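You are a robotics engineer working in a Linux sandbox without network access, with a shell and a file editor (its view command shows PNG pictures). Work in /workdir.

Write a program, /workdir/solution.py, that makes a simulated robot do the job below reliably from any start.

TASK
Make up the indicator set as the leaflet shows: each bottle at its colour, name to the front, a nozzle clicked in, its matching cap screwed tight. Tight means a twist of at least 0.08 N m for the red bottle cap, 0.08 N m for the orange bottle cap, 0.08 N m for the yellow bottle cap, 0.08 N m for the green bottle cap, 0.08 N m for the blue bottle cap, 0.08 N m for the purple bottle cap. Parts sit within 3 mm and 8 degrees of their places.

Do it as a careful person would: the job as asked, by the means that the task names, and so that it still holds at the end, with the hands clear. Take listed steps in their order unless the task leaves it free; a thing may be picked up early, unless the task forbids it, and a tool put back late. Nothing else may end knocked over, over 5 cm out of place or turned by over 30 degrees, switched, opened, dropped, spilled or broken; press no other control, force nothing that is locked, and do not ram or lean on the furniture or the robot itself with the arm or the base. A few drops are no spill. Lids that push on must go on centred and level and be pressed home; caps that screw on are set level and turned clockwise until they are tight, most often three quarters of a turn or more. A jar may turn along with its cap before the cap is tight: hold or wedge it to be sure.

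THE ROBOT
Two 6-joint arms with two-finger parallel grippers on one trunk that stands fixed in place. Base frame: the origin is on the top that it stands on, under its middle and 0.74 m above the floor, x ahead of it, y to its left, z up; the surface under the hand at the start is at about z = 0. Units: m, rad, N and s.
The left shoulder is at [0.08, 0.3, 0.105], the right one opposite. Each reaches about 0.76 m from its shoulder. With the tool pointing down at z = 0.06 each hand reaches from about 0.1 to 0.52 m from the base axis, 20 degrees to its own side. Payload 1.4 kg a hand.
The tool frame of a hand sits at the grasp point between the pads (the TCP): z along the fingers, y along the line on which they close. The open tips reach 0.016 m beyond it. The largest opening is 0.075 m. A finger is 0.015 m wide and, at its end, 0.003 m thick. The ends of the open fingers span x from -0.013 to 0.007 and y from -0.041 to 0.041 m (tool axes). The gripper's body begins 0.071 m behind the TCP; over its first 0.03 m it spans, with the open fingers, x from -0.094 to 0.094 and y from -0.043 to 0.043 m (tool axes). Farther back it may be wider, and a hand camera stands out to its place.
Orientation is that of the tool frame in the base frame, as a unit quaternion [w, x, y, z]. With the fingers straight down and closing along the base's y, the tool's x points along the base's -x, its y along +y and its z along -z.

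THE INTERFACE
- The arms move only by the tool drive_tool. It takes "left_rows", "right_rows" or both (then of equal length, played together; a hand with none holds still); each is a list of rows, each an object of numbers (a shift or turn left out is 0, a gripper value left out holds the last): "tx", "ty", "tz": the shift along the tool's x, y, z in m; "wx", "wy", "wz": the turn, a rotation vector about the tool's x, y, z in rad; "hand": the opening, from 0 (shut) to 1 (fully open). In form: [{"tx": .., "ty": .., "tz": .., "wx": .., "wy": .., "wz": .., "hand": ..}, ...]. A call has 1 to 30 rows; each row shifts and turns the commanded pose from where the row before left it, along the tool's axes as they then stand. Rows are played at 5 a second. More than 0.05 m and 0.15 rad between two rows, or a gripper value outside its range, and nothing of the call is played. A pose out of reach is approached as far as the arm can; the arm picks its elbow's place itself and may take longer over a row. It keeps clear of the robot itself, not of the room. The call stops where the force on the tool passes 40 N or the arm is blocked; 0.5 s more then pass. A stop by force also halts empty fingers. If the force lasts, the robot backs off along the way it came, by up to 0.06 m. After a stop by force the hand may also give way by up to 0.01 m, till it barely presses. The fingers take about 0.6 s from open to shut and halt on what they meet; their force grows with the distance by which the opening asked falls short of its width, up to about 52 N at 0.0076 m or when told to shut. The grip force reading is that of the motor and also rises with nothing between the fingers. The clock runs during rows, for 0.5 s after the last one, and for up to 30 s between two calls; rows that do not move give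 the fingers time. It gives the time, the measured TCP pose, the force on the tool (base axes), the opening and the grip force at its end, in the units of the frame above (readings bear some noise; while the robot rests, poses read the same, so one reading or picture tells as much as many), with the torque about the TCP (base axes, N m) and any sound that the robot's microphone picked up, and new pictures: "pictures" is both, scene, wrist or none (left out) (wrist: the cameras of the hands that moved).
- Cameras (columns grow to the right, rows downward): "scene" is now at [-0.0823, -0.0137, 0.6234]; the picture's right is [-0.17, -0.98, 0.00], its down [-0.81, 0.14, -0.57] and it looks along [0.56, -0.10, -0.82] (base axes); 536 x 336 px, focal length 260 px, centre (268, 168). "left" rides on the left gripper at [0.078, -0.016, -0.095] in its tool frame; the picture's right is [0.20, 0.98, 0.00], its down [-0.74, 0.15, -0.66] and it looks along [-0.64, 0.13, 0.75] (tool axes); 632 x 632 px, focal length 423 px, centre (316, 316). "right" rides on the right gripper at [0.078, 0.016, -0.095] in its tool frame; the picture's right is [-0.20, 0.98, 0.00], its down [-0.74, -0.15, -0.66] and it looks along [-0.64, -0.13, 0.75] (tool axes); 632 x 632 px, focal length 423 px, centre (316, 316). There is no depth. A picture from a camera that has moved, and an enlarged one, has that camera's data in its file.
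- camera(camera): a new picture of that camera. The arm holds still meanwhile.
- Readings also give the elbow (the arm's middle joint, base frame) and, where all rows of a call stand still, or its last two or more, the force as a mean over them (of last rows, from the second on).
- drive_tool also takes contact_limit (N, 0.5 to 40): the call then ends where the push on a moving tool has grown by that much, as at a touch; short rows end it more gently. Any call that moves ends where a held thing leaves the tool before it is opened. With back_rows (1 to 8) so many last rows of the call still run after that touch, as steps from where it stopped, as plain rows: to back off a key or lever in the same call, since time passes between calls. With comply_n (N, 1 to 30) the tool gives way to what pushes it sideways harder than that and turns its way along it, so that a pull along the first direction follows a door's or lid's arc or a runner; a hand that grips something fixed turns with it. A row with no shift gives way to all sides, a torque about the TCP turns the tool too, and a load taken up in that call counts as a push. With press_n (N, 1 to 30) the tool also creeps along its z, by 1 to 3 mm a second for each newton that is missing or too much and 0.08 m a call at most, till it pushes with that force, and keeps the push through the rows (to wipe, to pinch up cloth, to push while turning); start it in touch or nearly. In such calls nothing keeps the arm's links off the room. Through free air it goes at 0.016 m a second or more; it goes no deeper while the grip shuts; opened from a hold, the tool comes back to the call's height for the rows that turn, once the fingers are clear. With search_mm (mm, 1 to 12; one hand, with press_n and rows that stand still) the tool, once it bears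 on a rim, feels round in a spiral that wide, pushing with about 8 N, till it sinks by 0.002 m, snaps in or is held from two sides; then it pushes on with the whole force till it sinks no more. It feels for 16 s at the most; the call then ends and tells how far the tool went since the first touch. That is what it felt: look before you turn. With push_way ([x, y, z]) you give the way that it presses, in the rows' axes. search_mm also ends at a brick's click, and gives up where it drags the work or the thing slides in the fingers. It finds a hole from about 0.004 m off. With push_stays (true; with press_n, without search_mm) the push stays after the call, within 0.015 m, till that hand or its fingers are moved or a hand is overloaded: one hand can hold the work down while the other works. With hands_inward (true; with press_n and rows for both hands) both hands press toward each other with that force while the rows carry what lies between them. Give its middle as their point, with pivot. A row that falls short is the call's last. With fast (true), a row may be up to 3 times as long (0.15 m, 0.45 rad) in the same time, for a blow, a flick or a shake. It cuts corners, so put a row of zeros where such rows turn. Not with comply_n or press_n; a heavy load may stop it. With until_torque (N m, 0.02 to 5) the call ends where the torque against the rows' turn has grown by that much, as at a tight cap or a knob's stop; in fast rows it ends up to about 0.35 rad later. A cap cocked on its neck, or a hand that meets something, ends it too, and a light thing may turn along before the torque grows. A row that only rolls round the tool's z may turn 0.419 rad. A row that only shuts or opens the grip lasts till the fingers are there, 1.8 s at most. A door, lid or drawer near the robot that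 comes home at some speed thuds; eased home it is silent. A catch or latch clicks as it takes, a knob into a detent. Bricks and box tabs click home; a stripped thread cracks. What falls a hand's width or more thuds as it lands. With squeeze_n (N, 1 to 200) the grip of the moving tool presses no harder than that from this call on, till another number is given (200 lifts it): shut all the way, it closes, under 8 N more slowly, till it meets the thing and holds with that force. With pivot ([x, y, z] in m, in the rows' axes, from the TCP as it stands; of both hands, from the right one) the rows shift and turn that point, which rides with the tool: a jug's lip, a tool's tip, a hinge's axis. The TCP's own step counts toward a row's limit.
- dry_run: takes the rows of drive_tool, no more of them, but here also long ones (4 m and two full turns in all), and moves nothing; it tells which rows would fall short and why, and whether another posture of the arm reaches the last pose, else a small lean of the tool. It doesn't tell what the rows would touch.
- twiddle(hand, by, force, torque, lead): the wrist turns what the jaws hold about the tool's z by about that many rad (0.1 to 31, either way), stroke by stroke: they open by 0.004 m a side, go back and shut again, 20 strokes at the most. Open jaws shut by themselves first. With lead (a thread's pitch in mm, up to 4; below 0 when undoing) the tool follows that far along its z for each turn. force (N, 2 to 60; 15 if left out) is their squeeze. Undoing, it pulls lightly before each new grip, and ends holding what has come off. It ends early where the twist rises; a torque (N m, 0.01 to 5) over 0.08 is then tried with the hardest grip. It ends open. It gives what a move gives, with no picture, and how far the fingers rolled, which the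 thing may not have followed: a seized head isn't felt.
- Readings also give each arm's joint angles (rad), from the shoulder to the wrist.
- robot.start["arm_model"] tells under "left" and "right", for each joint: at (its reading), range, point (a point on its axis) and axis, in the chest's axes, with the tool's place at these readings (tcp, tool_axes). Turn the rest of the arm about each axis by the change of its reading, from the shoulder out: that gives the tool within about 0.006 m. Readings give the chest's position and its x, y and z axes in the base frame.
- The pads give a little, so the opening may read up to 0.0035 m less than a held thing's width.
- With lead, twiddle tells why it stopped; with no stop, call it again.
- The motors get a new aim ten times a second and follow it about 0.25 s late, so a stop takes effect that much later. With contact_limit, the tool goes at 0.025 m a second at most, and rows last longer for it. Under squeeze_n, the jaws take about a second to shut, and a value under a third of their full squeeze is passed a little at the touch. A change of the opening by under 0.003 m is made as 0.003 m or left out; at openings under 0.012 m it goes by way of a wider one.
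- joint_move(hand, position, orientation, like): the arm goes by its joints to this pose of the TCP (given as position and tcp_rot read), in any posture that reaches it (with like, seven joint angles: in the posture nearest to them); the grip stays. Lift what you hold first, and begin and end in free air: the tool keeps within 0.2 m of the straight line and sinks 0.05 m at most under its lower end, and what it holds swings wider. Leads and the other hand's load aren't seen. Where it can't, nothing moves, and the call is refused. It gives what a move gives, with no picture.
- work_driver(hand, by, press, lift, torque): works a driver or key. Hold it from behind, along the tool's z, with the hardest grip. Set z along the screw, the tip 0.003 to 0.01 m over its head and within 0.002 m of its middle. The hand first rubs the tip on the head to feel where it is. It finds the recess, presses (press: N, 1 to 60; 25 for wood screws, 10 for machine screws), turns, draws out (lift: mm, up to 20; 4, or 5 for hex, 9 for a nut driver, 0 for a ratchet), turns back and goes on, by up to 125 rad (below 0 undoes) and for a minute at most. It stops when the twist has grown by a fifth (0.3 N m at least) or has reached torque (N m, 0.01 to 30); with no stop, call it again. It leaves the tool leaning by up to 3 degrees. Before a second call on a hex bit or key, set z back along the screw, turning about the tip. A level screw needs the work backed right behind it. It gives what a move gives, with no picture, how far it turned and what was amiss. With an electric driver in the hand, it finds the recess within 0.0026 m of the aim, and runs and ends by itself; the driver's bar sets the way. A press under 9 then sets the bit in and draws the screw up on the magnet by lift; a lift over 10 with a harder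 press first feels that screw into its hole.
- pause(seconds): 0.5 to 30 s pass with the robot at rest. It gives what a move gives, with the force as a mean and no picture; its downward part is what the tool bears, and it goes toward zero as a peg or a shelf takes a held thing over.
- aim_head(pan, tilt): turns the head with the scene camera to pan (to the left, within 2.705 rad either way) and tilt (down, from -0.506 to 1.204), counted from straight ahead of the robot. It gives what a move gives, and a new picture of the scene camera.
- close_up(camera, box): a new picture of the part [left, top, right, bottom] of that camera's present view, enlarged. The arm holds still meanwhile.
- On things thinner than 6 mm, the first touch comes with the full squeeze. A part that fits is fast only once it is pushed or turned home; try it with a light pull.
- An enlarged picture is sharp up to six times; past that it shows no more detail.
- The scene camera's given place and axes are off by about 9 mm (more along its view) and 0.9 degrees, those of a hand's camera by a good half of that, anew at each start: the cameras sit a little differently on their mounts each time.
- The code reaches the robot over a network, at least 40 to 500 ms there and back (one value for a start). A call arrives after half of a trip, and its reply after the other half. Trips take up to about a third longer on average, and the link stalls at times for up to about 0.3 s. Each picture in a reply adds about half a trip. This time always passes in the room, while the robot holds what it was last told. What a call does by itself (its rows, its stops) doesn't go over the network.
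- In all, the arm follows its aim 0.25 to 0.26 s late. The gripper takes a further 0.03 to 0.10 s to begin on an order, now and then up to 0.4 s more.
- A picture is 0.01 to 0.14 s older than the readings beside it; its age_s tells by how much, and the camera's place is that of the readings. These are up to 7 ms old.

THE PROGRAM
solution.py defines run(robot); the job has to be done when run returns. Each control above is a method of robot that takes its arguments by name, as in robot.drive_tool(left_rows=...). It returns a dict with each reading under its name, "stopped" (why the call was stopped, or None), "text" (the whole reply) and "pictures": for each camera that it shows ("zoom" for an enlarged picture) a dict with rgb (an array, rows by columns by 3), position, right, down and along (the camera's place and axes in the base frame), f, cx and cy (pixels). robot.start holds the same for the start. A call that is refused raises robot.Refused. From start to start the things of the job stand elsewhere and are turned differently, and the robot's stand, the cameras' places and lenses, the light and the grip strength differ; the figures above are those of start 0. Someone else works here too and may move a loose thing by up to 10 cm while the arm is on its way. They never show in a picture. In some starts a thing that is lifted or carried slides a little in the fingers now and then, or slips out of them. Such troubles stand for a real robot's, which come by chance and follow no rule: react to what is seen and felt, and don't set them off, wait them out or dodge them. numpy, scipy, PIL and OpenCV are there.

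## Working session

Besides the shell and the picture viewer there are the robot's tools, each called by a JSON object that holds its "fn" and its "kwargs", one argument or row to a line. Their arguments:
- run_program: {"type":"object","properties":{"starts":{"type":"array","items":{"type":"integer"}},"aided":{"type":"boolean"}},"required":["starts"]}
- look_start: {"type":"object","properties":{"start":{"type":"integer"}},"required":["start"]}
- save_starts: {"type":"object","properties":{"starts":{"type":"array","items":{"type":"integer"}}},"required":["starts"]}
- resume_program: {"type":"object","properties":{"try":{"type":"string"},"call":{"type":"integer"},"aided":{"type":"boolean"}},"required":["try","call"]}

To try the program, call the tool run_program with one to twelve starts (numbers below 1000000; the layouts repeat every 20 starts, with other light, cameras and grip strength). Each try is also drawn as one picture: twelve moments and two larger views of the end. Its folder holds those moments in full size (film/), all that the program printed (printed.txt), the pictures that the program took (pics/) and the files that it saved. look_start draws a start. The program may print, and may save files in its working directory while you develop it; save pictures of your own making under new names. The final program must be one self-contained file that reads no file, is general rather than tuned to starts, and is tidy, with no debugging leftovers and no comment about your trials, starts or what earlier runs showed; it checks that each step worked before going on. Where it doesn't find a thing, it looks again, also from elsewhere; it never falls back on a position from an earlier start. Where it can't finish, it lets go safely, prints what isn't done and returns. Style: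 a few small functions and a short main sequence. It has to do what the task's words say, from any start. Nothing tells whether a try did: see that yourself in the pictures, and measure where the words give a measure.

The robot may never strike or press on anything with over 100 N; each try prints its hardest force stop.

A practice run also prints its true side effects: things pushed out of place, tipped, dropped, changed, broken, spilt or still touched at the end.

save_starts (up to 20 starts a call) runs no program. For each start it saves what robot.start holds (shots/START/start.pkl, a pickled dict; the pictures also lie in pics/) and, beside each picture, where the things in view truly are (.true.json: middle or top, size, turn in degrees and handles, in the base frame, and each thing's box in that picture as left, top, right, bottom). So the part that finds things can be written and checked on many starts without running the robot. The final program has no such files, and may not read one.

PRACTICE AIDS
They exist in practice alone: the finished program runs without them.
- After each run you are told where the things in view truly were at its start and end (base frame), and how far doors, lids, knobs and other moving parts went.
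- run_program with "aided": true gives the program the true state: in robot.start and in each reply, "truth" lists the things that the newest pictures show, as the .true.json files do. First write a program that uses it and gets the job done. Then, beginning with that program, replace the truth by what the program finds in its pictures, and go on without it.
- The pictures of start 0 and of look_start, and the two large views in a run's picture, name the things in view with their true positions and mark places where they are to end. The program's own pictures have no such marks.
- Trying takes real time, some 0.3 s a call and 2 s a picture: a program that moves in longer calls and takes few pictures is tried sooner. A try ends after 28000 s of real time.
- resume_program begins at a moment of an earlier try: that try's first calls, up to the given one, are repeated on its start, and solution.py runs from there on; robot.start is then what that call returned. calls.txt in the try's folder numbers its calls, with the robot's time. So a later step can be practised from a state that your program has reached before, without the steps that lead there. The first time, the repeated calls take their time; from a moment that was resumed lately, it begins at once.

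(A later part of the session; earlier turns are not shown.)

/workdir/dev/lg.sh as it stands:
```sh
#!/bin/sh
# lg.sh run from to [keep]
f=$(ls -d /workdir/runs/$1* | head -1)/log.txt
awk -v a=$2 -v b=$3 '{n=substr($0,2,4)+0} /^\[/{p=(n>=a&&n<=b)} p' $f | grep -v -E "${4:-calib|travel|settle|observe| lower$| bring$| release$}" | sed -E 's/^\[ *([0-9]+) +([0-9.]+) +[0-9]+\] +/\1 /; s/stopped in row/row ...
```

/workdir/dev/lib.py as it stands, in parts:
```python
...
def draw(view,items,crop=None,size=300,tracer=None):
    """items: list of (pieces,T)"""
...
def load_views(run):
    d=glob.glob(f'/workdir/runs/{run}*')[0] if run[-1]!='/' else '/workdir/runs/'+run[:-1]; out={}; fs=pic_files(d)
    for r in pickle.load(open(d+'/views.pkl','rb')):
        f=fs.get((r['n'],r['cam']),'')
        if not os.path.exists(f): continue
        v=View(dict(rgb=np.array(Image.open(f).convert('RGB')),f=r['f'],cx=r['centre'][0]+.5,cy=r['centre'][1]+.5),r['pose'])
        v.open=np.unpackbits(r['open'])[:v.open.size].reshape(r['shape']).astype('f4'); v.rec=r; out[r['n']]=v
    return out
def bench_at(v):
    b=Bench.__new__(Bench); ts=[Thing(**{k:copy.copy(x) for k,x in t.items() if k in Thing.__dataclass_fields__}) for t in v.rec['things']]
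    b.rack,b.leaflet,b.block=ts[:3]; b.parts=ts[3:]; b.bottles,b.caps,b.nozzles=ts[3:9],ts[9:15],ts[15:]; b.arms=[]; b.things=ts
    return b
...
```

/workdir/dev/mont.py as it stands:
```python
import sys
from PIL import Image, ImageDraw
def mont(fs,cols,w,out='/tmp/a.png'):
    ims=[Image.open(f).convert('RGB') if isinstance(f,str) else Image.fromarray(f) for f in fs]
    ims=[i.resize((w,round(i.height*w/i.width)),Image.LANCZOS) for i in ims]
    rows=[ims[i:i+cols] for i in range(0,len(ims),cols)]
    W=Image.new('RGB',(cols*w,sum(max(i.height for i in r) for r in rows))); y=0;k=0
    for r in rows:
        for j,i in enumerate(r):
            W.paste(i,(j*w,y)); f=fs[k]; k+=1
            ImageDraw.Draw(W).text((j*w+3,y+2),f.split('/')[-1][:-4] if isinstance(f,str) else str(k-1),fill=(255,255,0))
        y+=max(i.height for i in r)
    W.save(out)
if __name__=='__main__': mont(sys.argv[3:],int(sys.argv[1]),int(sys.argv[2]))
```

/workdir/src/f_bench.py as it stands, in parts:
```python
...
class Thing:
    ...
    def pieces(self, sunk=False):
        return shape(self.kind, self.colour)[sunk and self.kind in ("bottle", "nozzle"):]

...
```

```bash
cd /workdir && cat dev/exp11.py; cat dev/selfc4.py; cat dev/selfc2.py | head -30; python3 dev/selfc6.py; sed -n 1,10p runs/022_start21/calls.txt | cut -c1-100; wc -l runs/022_start21/calls.txt
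```

```text
def experiment(robot):
    bench = Bench(robot)
    arm = bench.arms[1]; out = []
    rng = np.random.default_rng(1)
    arm.swing(np.minimum(arm.q + [0, -0.1, 0, 0.1, 0, 0], JOINT_HIGH - 0.05))
    for opening, count in ((0.04, 1300), (0.07, 300), (0.015, 300)):
      arm.swing(PARKED, opening); arm.rest(4); n = 0
      while n < count:
        a, r = rng.uniform(-100, 100) * DEG, rng.uniform(0.05, 0.11)
        T = shift(0.06 + r * np.cos(a), -0.3 + r * np.sin(a), rng.choice([0.02, 0.048, 0.092, 0.15])) @ turn(2, rng.uniform(-np.pi, np.pi)) @ turn(1, rng.uniform(-40, 40) * DEG) @ DOWN
        line = shift(np.cos(a) * np.linspace(0.088, 0, 23), np.sin(a) * np.linspace(0.088, 0, 23)) @ T
        q = inverse('right', line); fine = joint_room(q) > 0.02
        k = np.argmin(fine) if not fine.all() else len(q)
        if k < 10: continue
        q = q[:k]
        poses = np.concatenate([[arm.reading], forward('right', np.linspace(arm.q, q[0], 8)[1:]), line[1:k]])
        rows = [dict(zip(("tx", "ty", "tz", "wx", "wy", "wz"), s)) for s in untwist(inv(poses[:-1]) @ poses[1:]).round(6).tolist()]
        out.append((opening, q, robot.dry_run(right_rows=rows)['text'])); n += 1
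    _pk.dump(out, open('dry.pkl', 'wb'))
exec(open('/workdir/dev/lib.py').read())
import re,collections
D=pickle.load(open('runs/022_start21/dry.pkl','rb'))
Bq,Bo,Oq,Oo=[],[],[],[]; cnt=collections.Counter()
for o,q,t in D:
    m=re.search(r'\(row (\d+): ([^;]*);',t)
    if not m: Oq.append(q[-1]); Oo.append(o); cnt['ok']+=1; continue
    k=int(m.group(1))-7; cnt[m.group(2)]+=1
    if k>0 and 'body' in m.group(2): Bq.append((q[k-1]+q[k])/2); Bo.append(o)
Bq,Bo,Oq,Oo=map(np.array,(Bq,Bo,Oq,Oo))
def own(q,o,P):
    sh,el,wr,hand,tool=arm_frames('right',q)
    hb=np.array([hand_balls('right',x) for x in o]); H=apply(tool,hb[...,:3]); R=hb[...,3]
    base=H-at(arm_base('right')); up=apply(inv(sh),H)
    return base,up,R
if __name__=='__main__':
  print(cnt,len(Bq))
  base,up,R=own(Bq,Bo,None); nf=2*len(FINGER_BALLS)
  im=np.full((800,1500,3),255,'u1')
  cyl=np.linalg.norm(base[...,:2],axis=-1)-R
  T=forward('right',Bq)
  for j,z in enumerate([0.02,0.048,0.092,0.15]):
    s=abs(T[:,2,3]-z)<0.003; cx,cy=370+(j%2)*750,330+(j//2)*400
    cv2.circle(im,(cx,cy),3,(0,0,0),-1)
    for r in (0.04,0.06,0.08): cv2.circle(im,(cx,cy),int(r*2000),(200,200,200),1)
    for b,c,r,o in zip(base[s],cyl[s],R[s],Bo[s]):
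        i=c.argmin(); p=b[i,:2]*(1-r[i]/np.linalg.norm(b[i,:2]))
        col=(255,0,0) if i<nf else (0,160,0) if i<len(r)-2 else (0,0,255)
        cv2.circle(im,(int(cx-p[1]*2000),int(cy-p[0]*2000)),2,col,-1)
  Image.fromarray(im).save('/tmp/a.png')
__name__='x'
exec(open('/workdir/dev/selfc.py').read())
from scipy.optimize import minimize
def seg(p,a,b):
    d=b-a; t=np.clip(((p-a[:,None])*d[:,None]).sum(-1)/(d*d).sum(-1)[:,None],0,1); return np.linalg.norm(p-a[:,None]-t[...,None]*d[:,None],axis=-1)
pts=np.array([(0,0,0),(-25,0,-45),(-80,0,-86),(-44,0,-120),(-44,0,-180),(78,16,-95),(0,0,-86),(40,8,-110)])*MM
names='tip root rear motor wrist cam front rod'.split()
def F(q):
    sh,el,wr,hand,tool=arm_frames('right',q); p=apply(tool,pts); n=len(q)
    b=np.tile(at(arm_base('right')),(n,1))
    return np.c_[seg(p,b,b+[0,0,0.06]),seg(p,at(sh),at(el))]
fo,fb=F(ok),F(bad)
lo=fo.min(0); print('min ok'); 
for k in range(16): print(['foot','upper'][k//8],names[k%8],(np.percentile(fo[:,k],[0,0.5,2])*1e3).round(),'bad below',(fb[:,k]<lo[k]).sum(),(fb[:,k]<lo[k]+0.01).sum(),(fb[:,k]<lo[k]+0.02).sum())
for m in (0,0.005,0.01,0.015,0.02,0.03): print(m,(fb<lo+m).any(1).mean(),(fo<lo+m).any(1).mean())
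un=~(fb<lo+0.01).any(1)
print(((fb-lo)[un]*1e3).round().astype(int)[:25])
rms 4.0 [-14.7  -8.5  -4.    0.1   4.7  12.8  22.6] ok viol [-6.2 -6.1 -4.5 -4.3 -4. ] [  4.  62. 127.  43.   3.  36.  48.  -7.  -4. -11. -16.  -3.]
rms 4.5 [-18.1 -13.7  -4.8   0.2   5.7  11.3  21.1] ok viol [-7.2 -6.7 -5.3 -4.8 -4.4] [ 22.  49. 116.  43.   0.  28.  39.   0.  -3.  -3.   0.   0.]
rms 4.5 [-17.  -13.3  -4.9   0.2   5.8  11.3  22.2] ok viol [-6.6 -6.1 -4.5 -4.3 -4.3] [ 24.  50. 115.  43.   0.  24.  38.   0.  -3.   0.   0.   0.]
1 0.8 s drive_tool
2 1.9 s drive_tool
3 3.3 s drive_tool
4 3.4 s dry_run
5 3.4 s dry_run
6 3.4 s dry_run
7 3.5 s dry_run
8 3.5 s dry_run
9 3.6 s dry_run
10 3.6 s dry_run
1907 runs/022_start21/calls.txt
```

```bash
cd /workdir && W=170 sh dev/lg.sh 025_start30 268 300 "calib|FAIL (set_in|fit_noz)|SNAP|travel|settle| lower$| bring$| release$" | head -30;  W=170 sh dev/lg.sh 025_start30 355 456 "calib|FAIL (set_in|fit_noz)|SNAP|travel|settle| lower$| bring$| release$|rise|squeeze|recover|set_in|LOST \[\]" | head -70; cat > dev/vf.py <<'EOF'
import sys; sys.path.insert(0,'/workdir/dev')
from lib import *
V=load_views(sys.argv[1]+'/'); ims=[]
for n in map(int,sys.argv[2:]):
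    v=V[n]; b=bench_at(v)
    im=draw(v,[(t.pieces(),t.pose) for t in b.things if t.pose is not None and t is not b.leaflet]); im=np.ascontiguousarray(im); cv2.putText(im,str(n),(5,40),0,1.1,(255,255,0),2); ims.append(im)
mont(ims,3 if len(ims)<7 else 4,430 if len(ims)<7 else 330)
EOF
python3 dev/vf.py 025_start30 294 385 412 433 440 447 779
```

```text
270 observe cpu 2.9 purple cap 1.5; orange cap NEW (507.2,-303.5,-0.0 h-0 l0.0); green cap NEW (450.3,-396.8,12.5 h140 l90.0) LOST []
272 observe cpu 2.4 orange cap 1.1; green cap 1.5; purple cap 1.4 LOST []
274 observe cpu 1.1 orange cap 1.4; purple cap 1.1 LOST []
275 observe cpu 1.7 block 2.8; orange cap 0.1; yellow cap 2.5; nozzle 0.0; nozzle 0.6; nozzle 0.1; nozzle 10.3 LOST []
276 observe cpu 1.4 yellow cap 0.1; purple cap 0.1; nozzle NEW (331.3,-289.8,7.5 h6 l90.0) LOST []
276 plan nozzle (331.3,-289.8,7.5 h6 l90.0) [0. 0. 0. 0.] right cost 7.23 (344.0,-288.5,20.5 h-174 l180.0) spot (227.8,-346.6,7.5 h-120 l90.0) cpu 2.8
276 pick nozzle
278 observe cpu 1.4 orange cap 0.8; green cap 1.1; nozzle 0.7 LOST []
280 right {'cl': 4} tool (343.7,-287.6,17.7 h-171 l179.9) w29.9 F [0.6, 0.7, 0.5] g 0.2 stop: row 15 TOUCH {}
283 right {'squeeze_n': 35} tool (344.0,-287.7,21.3 h-171 l179.9) w13.5 F [0.4, 0.0, -0.7] g 31.3 
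284 put_down
287 hold [-1.  -0.1 -1.2  0.   0.5 -0.1] foot [-0.5 -0.7 1.4 | 0.5 -0.3 0.1] score 0.94 shown 0.41
287 observe cpu 1.4 purple cap 3.4 LOST []
288 right {'cl': 5} tool (220.7,-358.1,28.5 h59 l179.4) w13.5 F [-0.4, 0.2, 2.0] g 31.7 
289 right {'cl': 5} tool (221.5,-357.6,21.1 h60 l179.3) w13.5 F [-0.5, -0.2, 1.1] g 32.0 stop: row 5 TOUCH {}
291 plan nozzle (227.6,-347.1,7.5 h-120 l90.0) [0. 0. 0. 0.] right cost 5.27 (218.0,-363.8,18.8 h60 l150.0) spot (340.0,-390.0,2.0 h0 l15.0) cpu 2.3
291 pick nozzle
294 observe cpu 1.5 yellow cap 1.9; nozzle 1.5 LOST []
296 right {'cl': 4} tool (218.5,-361.5,28.8 h59 l149.8) w29.6 F [0.0, -0.7, 0.0] g 0.0 stop: row 13 TOUCH {}
296 FAIL pick the fingers have met something on their way to the nozzle
296 recover
297 fit_nozzle 2
297 set_in nozzle
297 plan nozzle (334.7,-81.1,8.0 h162 l0.0) [0. 0. 0. 0.] right cost 0.99 (334.7,-81.1,33.8 h-153 l180.0) spot None cpu 0.1
297 pick nozzle
300 observe cpu 1.5 block 1.5; nozzle 1.0; nozzle 0.8; nozzle 1.2; nozzle 1.8 LOST []
356 right {'cl': 8} tool (323.6,-121.1,35.6 h-136 l179.4) w29.6 F [0.3, -0.2, 0.0] g 0.1 
361 hold [ 0.4 -0.2 -0.4 -0.  -1.5 -0. ] foot [0.3 -0.1 0.4 | 0.4 -1.4 0.0] score 1.00 shown 0.41
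361 feel_in 4
363 right {'cl': 5} tool (246.7,-201.3,113.2 h-165 l178.5) w13.8 F [0.6, 0.8, 0.5] g 32.8 
365 right {'cl': 5} tool (247.2,-201.1,104.8 h-165 l178.8) w13.8 F [0.6, 0.0, 1.1] g 32.6 stop: row 6 TOUCH {}
366 right {'search_mm': 4, 'press_n': 25} tool (246.2,-201.1,98.6 h-165 l179.8) w13.8 F [0.8, 0.6, 1.2] g 32.3 stop: row 2 it sank and bears again, or is held from two {'
368 fit_nozzle 5
368 plan nozzle (228.2,-345.7,7.5 h-121 l90.0) [0. 0. 0. 0.] right cost 5.70 (217.8,-363.1,18.1 h-121 l145.0) spot (190.0,-420.0,2.0 h30 l15.0) cpu 1.9
368 pick nozzle
371 right {'cl': 4} tool (218.6,-362.3,18.2 h-121 l145.1) w29.6 F [-0.6, 0.3, 0.9] g 0.0 stop: row 15 TOUCH {}
375 put_down
378 hold [0.  0.  0.8 0.  0.7 0. ] foot [0.7 0.4 -0.5 | 0.4 -0.6 0.0] score 1.00 shown 0.42
379 right {'cl': 5} tool (186.5,-423.1,37.0 h29 l140.2) w13.5 F [0.2, -0.1, 2.1] g 32.7 
380 right {'cl': 5} tool (189.1,-420.4,38.1 h29 l138.3) w13.5 F [-0.1, 0.1, 0.4] g 32.6 stop: row 4 TOUCH {}
382 plan nozzle (194.5,-417.3,0.0 h30 l0.0) [0. 0. 0. 0.] right cost 0.39 (193.9,-415.1,25.6 h105 l170.0) spot None cpu 0.1
382 pick nozzle
385 FAIL pick the nozzle lies otherwise than it seemed
386 check_bottles
388 fit_nozzle 1
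388 plan nozzle (360.7,5.8,8.0 h164 l0.0) [0. 0. 0. 0.] right cost 1.56 (358.8,4.7,33.6 h-151 l170.0) spot None cpu 0.1
388 pick nozzle
393 right {'cl': 8} tool (360.3,3.1,38.2 h-150 l169.4) w29.6 F [0.0, -0.5, 0.0] g 0.1 
402 hold [ 0.1 -0.1 -0.5 -0.1 -1.4  0. ] foot [0.4 0.3 0.6 | 1.0 -0.9 0.0] score 1.00 shown 0.32
402 feel_in 4
405 right {'cl': 5} tool (243.4,-28.1,111.3 h-134 l171.8) w13.5 F [0.1, 0.3, 0.8] g 33.6 
406 right {'cl': 5} tool (244.0,-28.5,105.9 h-135 l171.1) w13.5 F [0.5, 0.0, 0.7] g 34.0 stop: row 5 TOUCH {}
407 right {'search_mm': 4, 'press_n': 25} tool (243.4,-29.0,98.6 h-135 l169.2) w13.5 F [0.5, 0.0, 1.9] g 33.8 stop: row 2 it sank and bears again, or is held from two {'w
409 fit_nozzle 5
409 plan nozzle (178.2,-419.3,7.5 h-173 l90.0) [0. 0. 0. 0.] right cost 7.32 (165.5,-420.9,20.5 h7 l180.0) spot (340.0,-254.5,7.5 h-90 l90.0) cpu 2.1
409 pick nozzle
413 right {'cl': 4} tool (164.2,-420.9,27.4 h7 l179.7) w29.6 F [-0.1, -0.1, 0.7] g 0.0 
413 FAIL pick the right arm has come too near to the robot's body
414 check_bottles
416 fit_nozzle 5
416 plan nozzle (177.0,-418.0,7.5 h-172 l90.0) [0. 0. 0. 0.] right cost 7.36 (164.3,-419.7,20.5 h-172 l180.0) spot (355.5,-390.0,7.5 h180 l90.0) cpu 2.0
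416 pick nozzle
419 right {'cl': 4} tool (167.2,-419.6,18.8 h-172 l179.8) w29.6 F [0.9, -0.7, -0.1] g 0.1 stop: row 15 TOUCH {}
423 put_down
426 hold [-0.8 -0.  -0.2  0.   1.6 -0.1] foot [0.4 -0.0 -0.1 | -0.0 1.6 0.1] score 0.95 shown 0.45
428 right {'cl': 5} tool (344.5,-389.3,32.2 h180 l177.9) w13.5 F [0.5, -0.4, -0.6] g 33.3 
429 right {'cl': 5} tool (341.3,-388.3,22.2 h180 l178.2) w13.5 F [0.4, 0.0, -0.3] g 33.0 stop: row 6 TOUCH {}
431 plan nozzle (354.3,-388.4,7.5 h180 l90.0) [0. 0. 0. 0.] right cost 5.17 (333.2,-388.4,17.5 h180 l140.0) spot (340.0,-330.0,2.0 h-90 l15.0) cpu 2.2
431 pick nozzle
433 FAIL pick the nozzle is not where it was
434 check_bottles
436 fit_nozzle 5
438 plan nozzle (354.9,-389.5,7.5 h180 l90.0) [0. 0. 0. 0.] right cost 6.37 (333.7,-389.4,17.5 h180 l140.0) spot (340.0,-330.0,2.0 h-90 l15.0) cpu 2.1
438 pick nozzle
440 FAIL pick the nozzle is not where it was
441 check_bottles
443 fit_nozzle 5
445 plan nozzle (354.9,-388.5,7.5 h180 l90.0) [0. 0. 0. 0.] right cost 7.40 (342.1,-388.5,20.5 h180 l180.0) spot (206.6,-367.8,7.5 h30 l90.0) cpu 1.9
445 pick nozzle
449 right {'cl': 4} tool (341.6,-387.8,17.8 h-180 l179.9) w30.7 F [1.2, 0.4, 1.4] g 0.1 stop: row 15 TOUCH {}
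453 FAIL pick the grip on the nozzle has missed
455 check_bottles
```

View /tmp/a.png

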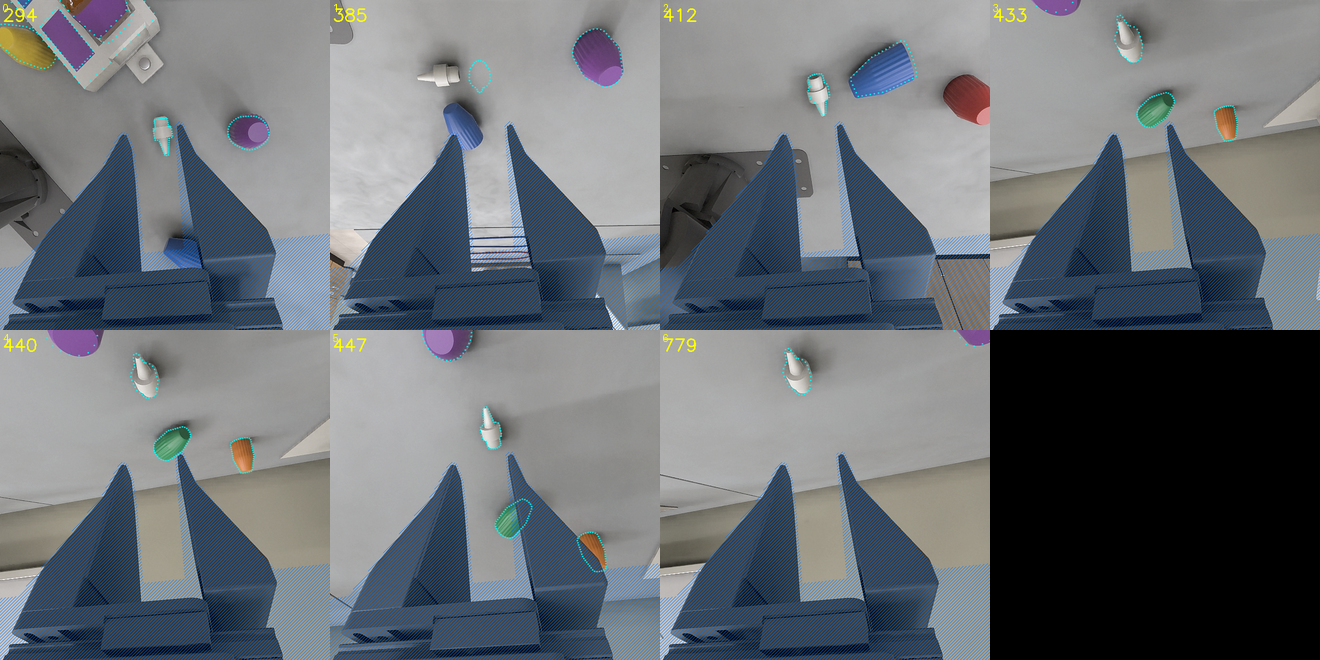

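```bash
cd /workdir && wc -l src/*.py && cat src/a_geo.py src/b_shapes.py src/c_vision.py
```

```text
  127 src/a_geo.py
   76 src/b_shapes.py
  257 src/c_vision.py
   62 src/d_room.py
  252 src/e_arm.py
  267 src/f_bench.py
  138 src/g_look.py
  298 src/h_carry.py
  212 src/i_steps.py
   13 src/z_main.py
 1702 total
"""Make up the indicator set: bottles into the rack, nozzles into the bottles, caps screwed on.

Poses are 4x4 matrices in the base frame. A part's frame has its origin under its middle and z along
its axis; a bottle's name faces its -x. The parts' outlines are fitted to the camera pictures, the arms
are calibrated on the rack, and every grip and every fitting is checked before the next step.
"""
import copy
import itertools
from contextlib import suppress
from dataclasses import dataclass, field

import cv2
import numpy as np
from scipy.optimize import least_squares, linear_sum_assignment
from scipy.spatial.transform import Rotation

# ---------------------------------------------------------------- geometry

X, Y, Z = np.eye(3)
MM, DEG = 0.001, np.pi / 180


def shift(x=0.0, y=0.0, z=0.0):
    """Translation(s); the arguments may be arrays."""
    x, y, z = np.broadcast_arrays(x, y, z)
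    T = np.tile(np.eye(4), x.shape + (1, 1))
    T[..., :3, 3] = np.stack([x, y, z], -1)
    return T


def turn(axis, angle):
    """Rotation(s) about the coordinate axis 0, 1 or 2."""
    T = np.tile(np.eye(4), np.shape(angle) + (1, 1))
    i, j = (axis + 1) % 3, (axis + 2) % 3
    T[..., i, i] = T[..., j, j] = np.cos(angle)
    T[..., j, i], T[..., i, j] = np.sin(angle), -np.sin(angle)
    return T


def twist(d):
    """The pose of a shift d[:3] with a rotation vector d[3:]."""
    T = shift(*d[:3])
    T[:3, :3] = cv2.Rodrigues(np.array(d[3:6], float))[0]
    return T


def untwist(T):
    return np.concatenate([T[..., :3, 3], Rotation.from_matrix(T[..., :3, :3]).as_rotvec()], -1)


def apply(T, points):
    return points @ np.swapaxes(T[..., :3, :3], -1, -2) + T[..., None, :3, 3]


def unit(v):
    return v / (np.linalg.norm(v, axis=-1, keepdims=True) + 1e-12)


def ramp(value, low, high):
    return np.clip((value - low) / (high - low), 0, 1)


def at(T):
    return T[..., :3, 3]


def apart(A, B):
    return np.linalg.norm(at(A) - at(B), axis=-1)


def lean(T):
    return np.arccos(np.clip(T[..., 2, 2], -1, 1))


def heading(v):
    return np.arctan2(v[..., 1], v[..., 0])


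inv = np.linalg.inv
DOWN = turn(1, np.pi)

# ---------------------------------------------------------------- arm kinematics

SIDE = {"left": 1, "right": -1}
UPPER_ARM, FOREARM, FOREARM_BEND, WRIST = 0.264, 0.2522, 0.2404, 0.074
SHOULDER, HAND = shift(0.02, 0, 0.105), shift(0.044, 0, 0.1663)
JOINT_LOW = np.array([-1.9, -1.2, 0.3, -1.535, -1.3, -2.059])
JOINT_HIGH = np.array([1.9, 1.9, 3.0, 1.535, 1.3, 2.059])


def arm_base(side):
    return shift(0.06, 0.3 * SIDE[side])


def arm_frames(side, q):
    """Frames of shoulder, elbow, wrist, hand and TCP for joint angles q (..., 6)."""
    shoulder = arm_base(side) @ turn(2, q[..., 0]) @ SHOULDER @ turn(1, q[..., 1])
    elbow = shoulder @ shift(z=UPPER_ARM) @ turn(1, q[..., 2] - FOREARM_BEND)
    wrist = elbow @ shift(z=FOREARM) @ turn(1, q[..., 3] + FOREARM_BEND)
    hand = wrist @ shift(z=WRIST) @ turn(0, q[..., 4]) @ turn(2, q[..., 5])
    return shoulder, elbow, wrist, hand, hand @ HAND


def forward(side, q):
    return arm_frames(side, q)[-1]


def inverse(side, T):
    """Joint angles for TCP poses; NaN out of reach."""
    hand = inv(arm_base(side)) @ T @ inv(HAND)
    yaw = heading(at(hand))
    hand = inv(SHOULDER) @ turn(2, -yaw) @ hand
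    pitch = np.arctan2(hand[..., 0, 2], hand[..., 2, 2]) % (2 * np.pi)
    swing = -np.arcsin(np.clip(hand[..., 1, 2], -1, 1))
    roll = heading((turn(0, -swing) @ turn(1, -pitch) @ hand)[..., :3, 0])
    r, z = hand[..., 0, 3] - WRIST * np.sin(pitch), hand[..., 2, 3] - WRIST * np.cos(pitch)
    cosine = (r * r + z * z - UPPER_ARM ** 2 - FOREARM ** 2) / (2 * UPPER_ARM * FOREARM)
    bend = np.arccos(np.where(abs(cosine) < 1, cosine, np.nan))
    upper = np.arctan2(r, z) - np.arctan2(FOREARM * np.sin(bend), UPPER_ARM + FOREARM * cosine)
    elbow = bend + FOREARM_BEND
    return np.stack([yaw, upper, elbow, pitch - upper - elbow, swing, roll], -1)


def joint_room(q):
    """The angle left to the nearest joint limit."""
    return np.nan_to_num(np.minimum(q - JOINT_LOW, JOINT_HIGH - q).min(-1), nan=-1)


# ---------------------------------------------------------------- the things' shapes

COLOURS = ["red", "orange", "yellow", "green", "blue", "purple"]
HUES = {"red": (1, 9), "orange": (21, 8), "yellow": (46, 10), "green": (142, 28), "blue": (221, 16),
        "purple": (277, 22), "amber": (20, 12), "wood": (30, 8)}  # hue and its spread, degrees
RACK_TOP, SOCKET_FLOOR, SOCKET_PITCH = 0.022, 0.005, 0.058
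BLOCK_TOP, HOLE_PITCH = 0.016, 0.045
BOTTLE_TOP, STEM = 0.076, 0.008
WIDTH = {"bottle": 0.032, "nozzle": 0.015, "cap": 0.025}
HEIGHT = {"bottle": BOTTLE_TOP, "nozzle": 0.031, "cap": 0.040}
SEAT = {"bottle": 0, "nozzle": BOTTLE_TOP - STEM, "cap": 0.064}  # a part's height in the set, over the socket's floor
RESTING = {"bottle": 0, "nozzle": 0.005, "cap": 0.007}  # how much higher it sits while it is loose
LEAFLET_LEAN = turn(1, 26 * DEG)


@dataclass
class Piece:
    """A convex piece of a thing, told from its surroundings by one feature of the picture."""
    corners: np.ndarray
    feature: str
    normal: np.ndarray = None  # a flat piece shows only from this side
    weight: float = 1.0
    rim: str = None  # the feature to go by where the piece's edge is that of the whole thing


def rings(*profile):
    a = np.linspace(0, 2 * np.pi, 40, endpoint=False)
    return np.vstack([np.c_[r * np.cos(a), r * np.sin(a), 0 * a + z] for r, z in profile]) * MM


def squares(*profile):
    """Squares with rounded corners, from (half width, corner radius, height) in mm."""
    a = np.repeat(np.arange(4), 5) * np.pi / 2
    b = a + np.tile(np.linspace(0, np.pi / 2, 5), 4)
    corner = np.sqrt(2) * np.c_[np.cos(a + np.pi / 4), np.sin(a + np.pi / 4)]
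    return np.vstack([np.c_[corner * (h - r) + r * np.c_[np.cos(b), np.sin(b)], 0 * a + z]
                      for h, r, z in profile]) * MM


def box(xs, ys, zs):
    return np.array(list(itertools.product(xs, ys, zs))) * MM


def shape(kind, colour=None):
    if kind == "bottle":
        rim = colour + "|amber"
        return [Piece(squares((15.5, 5, 0), (15.5, 5, 17.3)), "amber", None, 0.4, rim),
                Piece(squares((16, 5, 17.3), (16, 5, 52)), "vivid " + colour, None, 1, rim),
                Piece(squares((15.8, 5, 52), (15.6, 5, 54.7), (8, 8, 63)), "amber", None, 0.4, rim),
                Piece(rings((8.8, 63), (8.8, 76)), "amber", None, 0.9, rim)]
    if kind == "cap":
        return [Piece(rings((12.6, 0), (12.6, 21.7), (7.1, 40)), "vivid " + colour)]
    if kind == "nozzle":
        return [Piece(rings(*profile), colour or "light")
                for profile in ([(5.4, 0), (5.7, 8)], [(7.6, 8), (7.6, 16.5)], [(4.6, 16.5), (1.5, 31)])]
    if kind == "block":
        return [Piece(box([-20, 20], [-135, 135], [0, 16]), "wood")]
    if kind == "leaflet":
        return [Piece(box([0], [-210, 210], [0, 297]), "paper", -X)]
    top = [RACK_TOP / MM]
    tags = [Piece(box([-44, -24], (2.5 - i) * SOCKET_PITCH / MM + np.array([-20, 20]), top), c, Z)
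            for i, c in enumerate(COLOURS)]
    return tags + [Piece(box([-48, 26], [-178, 178], top), "light", Z, 0.5)]


FINGER_EDGE = np.array([[-39.8, 0, -30], [-17.2, 0, 2.8], [-5.4, 0, 16], [5.2, 0, 16], [6.2, 2.4, 15.9],
                        [7.4, 6.6, -12.8], [8.5, 16.7, -40]]) * MM


def finger_pieces(opening):
    """Both fingers in the tool frame, each as its tip and its root."""
    tip = np.vstack([FINGER_EDGE[1:6], np.array([[-27.9, 0, -12.8], [7.4, 0, -12.8]]) * MM])
    root = np.vstack([tip[-3:], np.array([[-63.9, 0, -65], [9.5, 26, -65], [9.5, 0, -65]]) * MM])
    return [Piece((part + Y * opening / 2) * [1, s, 1], "dark") for s in (1, -1) for part in (tip, root)]


# ---------------------------------------------------------------- fitting outlines to pictures

def picture_pose(picture):
    T = shift(*picture["position"])
    T[:3, :3] = Rotation.from_matrix(np.array([picture[k] for k in ("right", "down", "along")]).T).as_matrix()
    return T


class View:
    """A picture with the pose of its camera, and a mask of what is open to view in it."""

    def __init__(self, picture, pose):
        self.rgb = np.asarray(picture["rgb"], np.float32)
        self.pose, self.f = pose, picture["f"]
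        self.centre = np.array([picture["cx"], picture["cy"]]) - 0.5
        self.open = np.ones(self.rgb.shape[:2], np.float32)
        self.features = {}

    def project(self, points):
        p = (points - at(self.pose)) @ self.pose[:3, :3]
        return p[..., :2] / np.maximum(p[..., 2:], 1e-3) * self.f + self.centre

    def on_level(self, uv, z):
        """Where the rays through the pixels uv meet the height z."""
        ray = np.append((uv - self.centre) / self.f, np.ones(np.shape(uv)[:-1] + (1,)), -1) @ self.pose[:3, :3].T
        return at(self.pose) + ray * (z - self.pose[2, 3]) / np.minimum(ray[..., 2:], -1e-3)

    def pixels_per_m(self, T):
        return self.f / max((at(T) - at(self.pose)) @ self.pose[:3, 2], 0.02)

    def without(self, bodies, margin=2):
        """This view with convex bodies, each given by its corners, masked out."""
        view = copy.copy(self)
        view.open = self.open.copy()
        for corners in bodies:
            ahead = corners[(corners - at(self.pose)) @ self.pose[:3, 2] > 0.02]
            if len(ahead):
                hull = cv2.convexHull(self.project(ahead).astype(np.int32))
                cv2.fillConvexPoly(view.open, hull, 0)
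                cv2.polylines(view.open, [hull], True, 0, 2 * margin)
        return view

    def feature(self, name):
        """An image that is higher by about 1 on a piece with this feature than beside it."""
        if name not in self.features:
            self.features[name] = self.make_feature(name).astype(np.float32)
        return self.features[name]

    def make_feature(self, name):
        if "|" in name:
            return np.maximum(*map(self.feature, name.split("|")))
        smooth = cv2.GaussianBlur(self.rgb, (0, 0), 0.8)
        if name == "hsv":
            return cv2.cvtColor(smooth, cv2.COLOR_RGB2HSV)
        if name in ("dark", "shaded"):
            return -np.log(smooth.min(2) + 8) / (0.4 if name == "dark" else 0.2)
        hue, saturation, value = np.moveaxis(self.feature("hsv"), -1, 0)
        if name == "light":
            return np.log(np.maximum(smooth.min(2), 40)) / 0.2
        if name == "paper":
            return cv2.morphologyEx(self.feature("light"), cv2.MORPH_CLOSE, np.ones((9, 9)))
        middle, spread = HUES[name.split()[-1]]
        match = np.exp(-(((hue - middle + 180) % 360 - 180) / spread) ** 4) * ramp(value * saturation, 8, 18)
        if name == "vivid orange":  # of the hue of the glass, which is duller
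            return match * np.minimum(value * saturation / 40, 3)
        return match * (ramp(saturation, 0.15, 0.35) if name == "amber" else ramp(saturation, 0.25, 0.45))


def sample(image, uv):
    """Bilinear samples of an image at pixels uv (..., 2); zero outside it."""
    flat = np.clip(uv, -99, 9999).reshape(-1, 2).astype(np.float32)
    maps = np.pad(flat, ((0, -len(flat) % 256 + 256), (0, 0))).reshape(-1, 256, 2)
    values = cv2.remap(image, maps, None, cv2.INTER_LINEAR)
    return values.reshape((-1,) + image.shape[2:])[:len(flat)].reshape(uv.shape[:-1] + image.shape[2:])


@dataclass
class Outline:
    points: np.ndarray  # in the thing's frame
    normals: np.ndarray  # outward, in the picture
    features: np.ndarray
    weights: np.ndarray


def outline(pieces, T, view, count=40):
    """Points along the visible outlines of a thing's pieces at the pose T."""
    eye = at(inv(T) @ view.pose)
    hulls = []
    for piece in pieces:
        if piece.normal is None or unit(eye - piece.corners.mean(0)) @ piece.normal > 0.1:
            uv = view.project(apply(T, piece.corners))
            order = cv2.convexHull(uv.astype(np.float32), returnPoints=False)[:, 0]
            order = np.append(order, order[0])
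            step = np.diff(uv[order], axis=0)
            hulls.append((piece, order, uv[order], step, unit(step[:, ::-1] * [1, -1])))
    parts = [(np.zeros((0, 3)), np.zeros((0, 2)), np.zeros(0, object), np.zeros(0))]
    for piece, order, uv, step, normals in hulls:
        length = np.append(0, np.cumsum(np.linalg.norm(step, axis=1)))
        n = int(count * np.clip(np.ptp(piece.corners, axis=0).max() / 0.035, 0.6, 4))
        place = np.interp((np.arange(n) + 0.5) / n * length[-1], length, np.arange(len(length)))
        i = np.minimum(place.astype(int), len(step) - 1)
        points = piece.corners[order[i]] + np.diff(piece.corners[order], axis=0)[i] * (place - i)[:, None]
        normal, keep = normals[i], np.ones(n, bool)
        features, weights = np.full(n, piece.rim or piece.feature, object), np.full(n, piece.weight)
        beyond = view.project(apply(T, points)) + normal * [[[1]], [[4]]]
        for other, _, other_uv, _, other_normals in hulls:
            if other is piece or other.normal is not None:
                continue
            inside, well_inside = ((beyond[:, :, None] - other_uv[:-1]) * other_normals).sum(3).max(2) < 0
            mine, its = piece.corners[:, 2].mean(), other.corners[:, 2].mean()
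            if other.feature == piece.feature or (its - mine) * (eye[2] - (its + mine) / 2) > 0:
                keep &= ~inside
                continue
            keep &= well_inside | ~inside
            plainer = max(piece, other, key=lambda p: p.weight)
            features[inside], weights[inside] = plainer.feature, plainer.weight
            normal[inside] = normals[i][inside] * (1 if plainer is piece else -1)
        parts.append((points[keep], normal[keep], features[keep], weights[keep]))
    return Outline(*map(np.concatenate, zip(*parts)))


def contrasts(view, line, uv, band):
    """How much more of each outline point's feature lies inside the pixels uv (points, n, 2) than outside,
    and whether both sides are open to view. A shaded thing may be lighter or darker than what is behind it."""
    sides = uv + band * np.array([-1, 1])[:, None, None, None] * line.normals[:, None]
    contrast = np.zeros(uv.shape[:-1], np.float32)
    for name in set(line.features):
        inner, outer = sample(view.feature(name), sides[:, line.features == name])
        contrast[line.features == name] = abs(inner - outer) if name == "shaded" else inner - outer
    return np.clip(contrast, -0.3, 1), (sample(view.open, sides) > 0.99).all(0)


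def support(view, line, T, shifts, band):
    """How well the picture shows the outline at T moved by each of the shifts: up to 1."""
    contrast, shown = contrasts(view, line, view.project(apply(T, line.points)[:, None] + shifts), band)
    weight = line.weights[:, None] * shown
    return (contrast * weight).sum(0) / np.maximum(weight.sum(0), 0.6 * line.weights.sum() + 1e-6)


def find_edges(view, line, T, reach):
    """The edge within reach pixels of each outline point: its pixel, and whether it is found or hidden."""
    uv = view.project(apply(T, line.points))
    steps = np.arange(-reach - 2, reach + 2.1, 0.5)
    track = uv[:, None] + line.normals[:, None] * steps[:, None]
    along = line.normals[:, None, ::-1] * [1, -1]
    colours = sum(sample(view.rgb, track + k * along) for k in (-1, 0, 1)) / 3
    slope = np.linalg.norm(np.gradient(cv2.GaussianBlur(colours, (5, 1), 0), axis=1), axis=2)
    contrast, shown = contrasts(view, line, track, 2)
    contrast = contrast.clip(0) * shown * (abs(steps) <= reach)
    peak = (slope >= np.roll(slope, 1, 1)) & (slope >= np.roll(slope, -1, 1))
    best = (np.sqrt(slope) * peak * contrast / (1 + (steps / reach) ** 2)).argmax(1).clip(1, len(steps) - 2)
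    rows = np.arange(len(uv))
    a, b, c = (slope[rows, best + k] for k in (-1, 0, 1))
    offset = steps[best] + 0.5 * np.clip((c - a) / (2 * (2 * b - a - c) + 1e-6), -1, 1)
    hidden = ~shown[:, len(steps) // 2]
    return uv + line.normals * offset[:, None], (contrast[rows, best] > 0.25) & ~hidden, hidden


@dataclass
class Fit:
    pose: np.ndarray
    score: float  # the share of the visible outline that lies on an edge
    shown: float  # the share of the outline that is visible
    information: np.ndarray = None


def fit(pieces, T, views, freedom, reach=4 * MM, tracer=outline):
    """Refine the pose T on the views' edges. The columns of freedom are its likely twists."""
    x = np.zeros(freedom.shape[1])
    for narrowing in (1, 0.7, 0.45, 0.3, 0.15, 0.1):
        pose, found = T @ twist(freedom @ x), []
        for view in views:
            line = tracer(pieces, pose, view)
            pixels = float(np.clip(np.ceil(reach * narrowing * view.pixels_per_m(pose)), 2, 40))
            if len(line.points):
                found.append((view, line, *find_edges(view, line, pose, pixels), pixels))
        if not found:
            return Fit(T, 0, 0)
        weights = np.concatenate([line.weights * ok for _, line, _, ok, _, _ in found])
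        scale = np.concatenate([np.full(len(ok), max(pixels / 4, 0.6)) for _, _, _, ok, _, pixels in found])

        def misses(x):
            moved = T @ twist(freedom @ x)
            return np.concatenate([((view.project(apply(moved, line.points)) - edges) * line.normals).sum(1)
                                   for view, line, edges, *_ in found])

        for _ in range(3):
            miss = misses(x)
            J = np.array([misses(x + 1e-3 * e) - miss for e in np.eye(len(x))]).T / 1e-3
            w = weights / (1 + (miss / scale) ** 2) ** 2 / (3 * scale) ** 2
            information = J.T @ (J * w[:, None])
            x = x - np.linalg.solve(information + np.eye(len(x)), J.T @ (miss * w) + x)
    everything = np.concatenate([line.weights for _, line, *_ in found])
    visible = everything[~np.concatenate([hidden for *_, hidden, _ in found])].sum()
    score = weights[abs(misses(x)) < max(1.5, 0.6 * MM * views[0].pixels_per_m(pose))].sum() / max(visible, 1)
    return Fit(T @ twist(freedom @ x), score, visible / everything.sum(), information)


def spread(shifts, turns):
    """A freedom with these deviations along (mm) and about (degrees) a thing's own axes."""
    return np.diag(np.r_[np.broadcast_to(shifts, 3) * MM, np.broadcast_to(turns, 3) * DEG])


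def spread_in(frame, T, shifts, turns):
    """A freedom for the pose T with deviations along and about the axes of another frame, about its origin."""
    F = inv(T) @ frame
    R = F[:3, :3]
    return np.block([[R, np.cross(at(F), R.T).T], [np.zeros((3, 3)), R]]) @ spread(shifts, turns)


def search(pieces, poses, view, radius, step):
    """The best supported of the poses, each slid over the table within the radius, and its support."""
    grid = np.arange(-radius, radius + 1e-6, step)
    shifts = np.array([(x, y, 0) for x in grid for y in grid])
    best = (-1, poses[0])
    for T in poses:
        line = outline(pieces, T, view, 20)
        if len(line.points):
            scores = support(view, line, T, shifts, max(1.5, 0.8 * step * view.pixels_per_m(T)))
            if scores.max() > best[0]:
                best = (scores.max(), shift(*shifts[scores.argmax()]) @ T)
    return best[::-1]


def finger_outline(opening, T, view):
    """The long edges that the fingers show to their own hand's camera."""
    points, normals = [], []
    for s, (i, n) in itertools.product((1, -1), [(0, 24), (1, 8), (3, 3), (4, 14), (5, 14)]):
        ends = (FINGER_EDGE[i:i + 2] + Y * opening / 2) * [1, s, 1]
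        points.append(np.linspace(*ends, n + 4)[2:-2])
        a, b = view.project(apply(T, ends))
        normals.append(np.tile(unit(b - a)[::-1] * [s, -s], (n, 1)))
    points = np.vstack(points)
    return Outline(points, np.vstack(normals), np.full(len(points), "dark"), np.ones(len(points)))


def nominal_mount(side):
    """The pose of a hand's camera in its tool frame, as built."""
    s = SIDE[side]
    right, along = unit(np.array([0.2027 * s, 0.9792, 0])), unit(np.array([-0.643, 0.1331 * s, 0.7542]))
    T = shift(0.078, -0.016 * s, -0.0955)
    T[:3, :3] = np.array([right, np.cross(along, right), along]).T
    return T


def fit_mount(side, pictures, opening):
    """Where a hand's camera really sits, from the fingers in its pictures."""
    views = [View(picture, nominal_mount(side)) for picture in pictures]
    line, middle = finger_outline(opening, np.eye(4), views[0]), np.zeros(3)
    for step in (3 * MM, 1.5 * MM, 0.7 * MM):
        shifts = middle + np.array(list(itertools.product(range(-7, 8), repeat=3))) * step
        middle = shifts[sum(support(v, line, np.eye(4), shifts, step * 3000) for v in views).argmax()]
    T = shift(*middle)
    found = fit(opening, T, views, spread_in(nominal_mount(side), T, 5, 0.4), 3 * MM, finger_outline)
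    return Fit(inv(found.pose) @ nominal_mount(side), found.score, found.shown)
```

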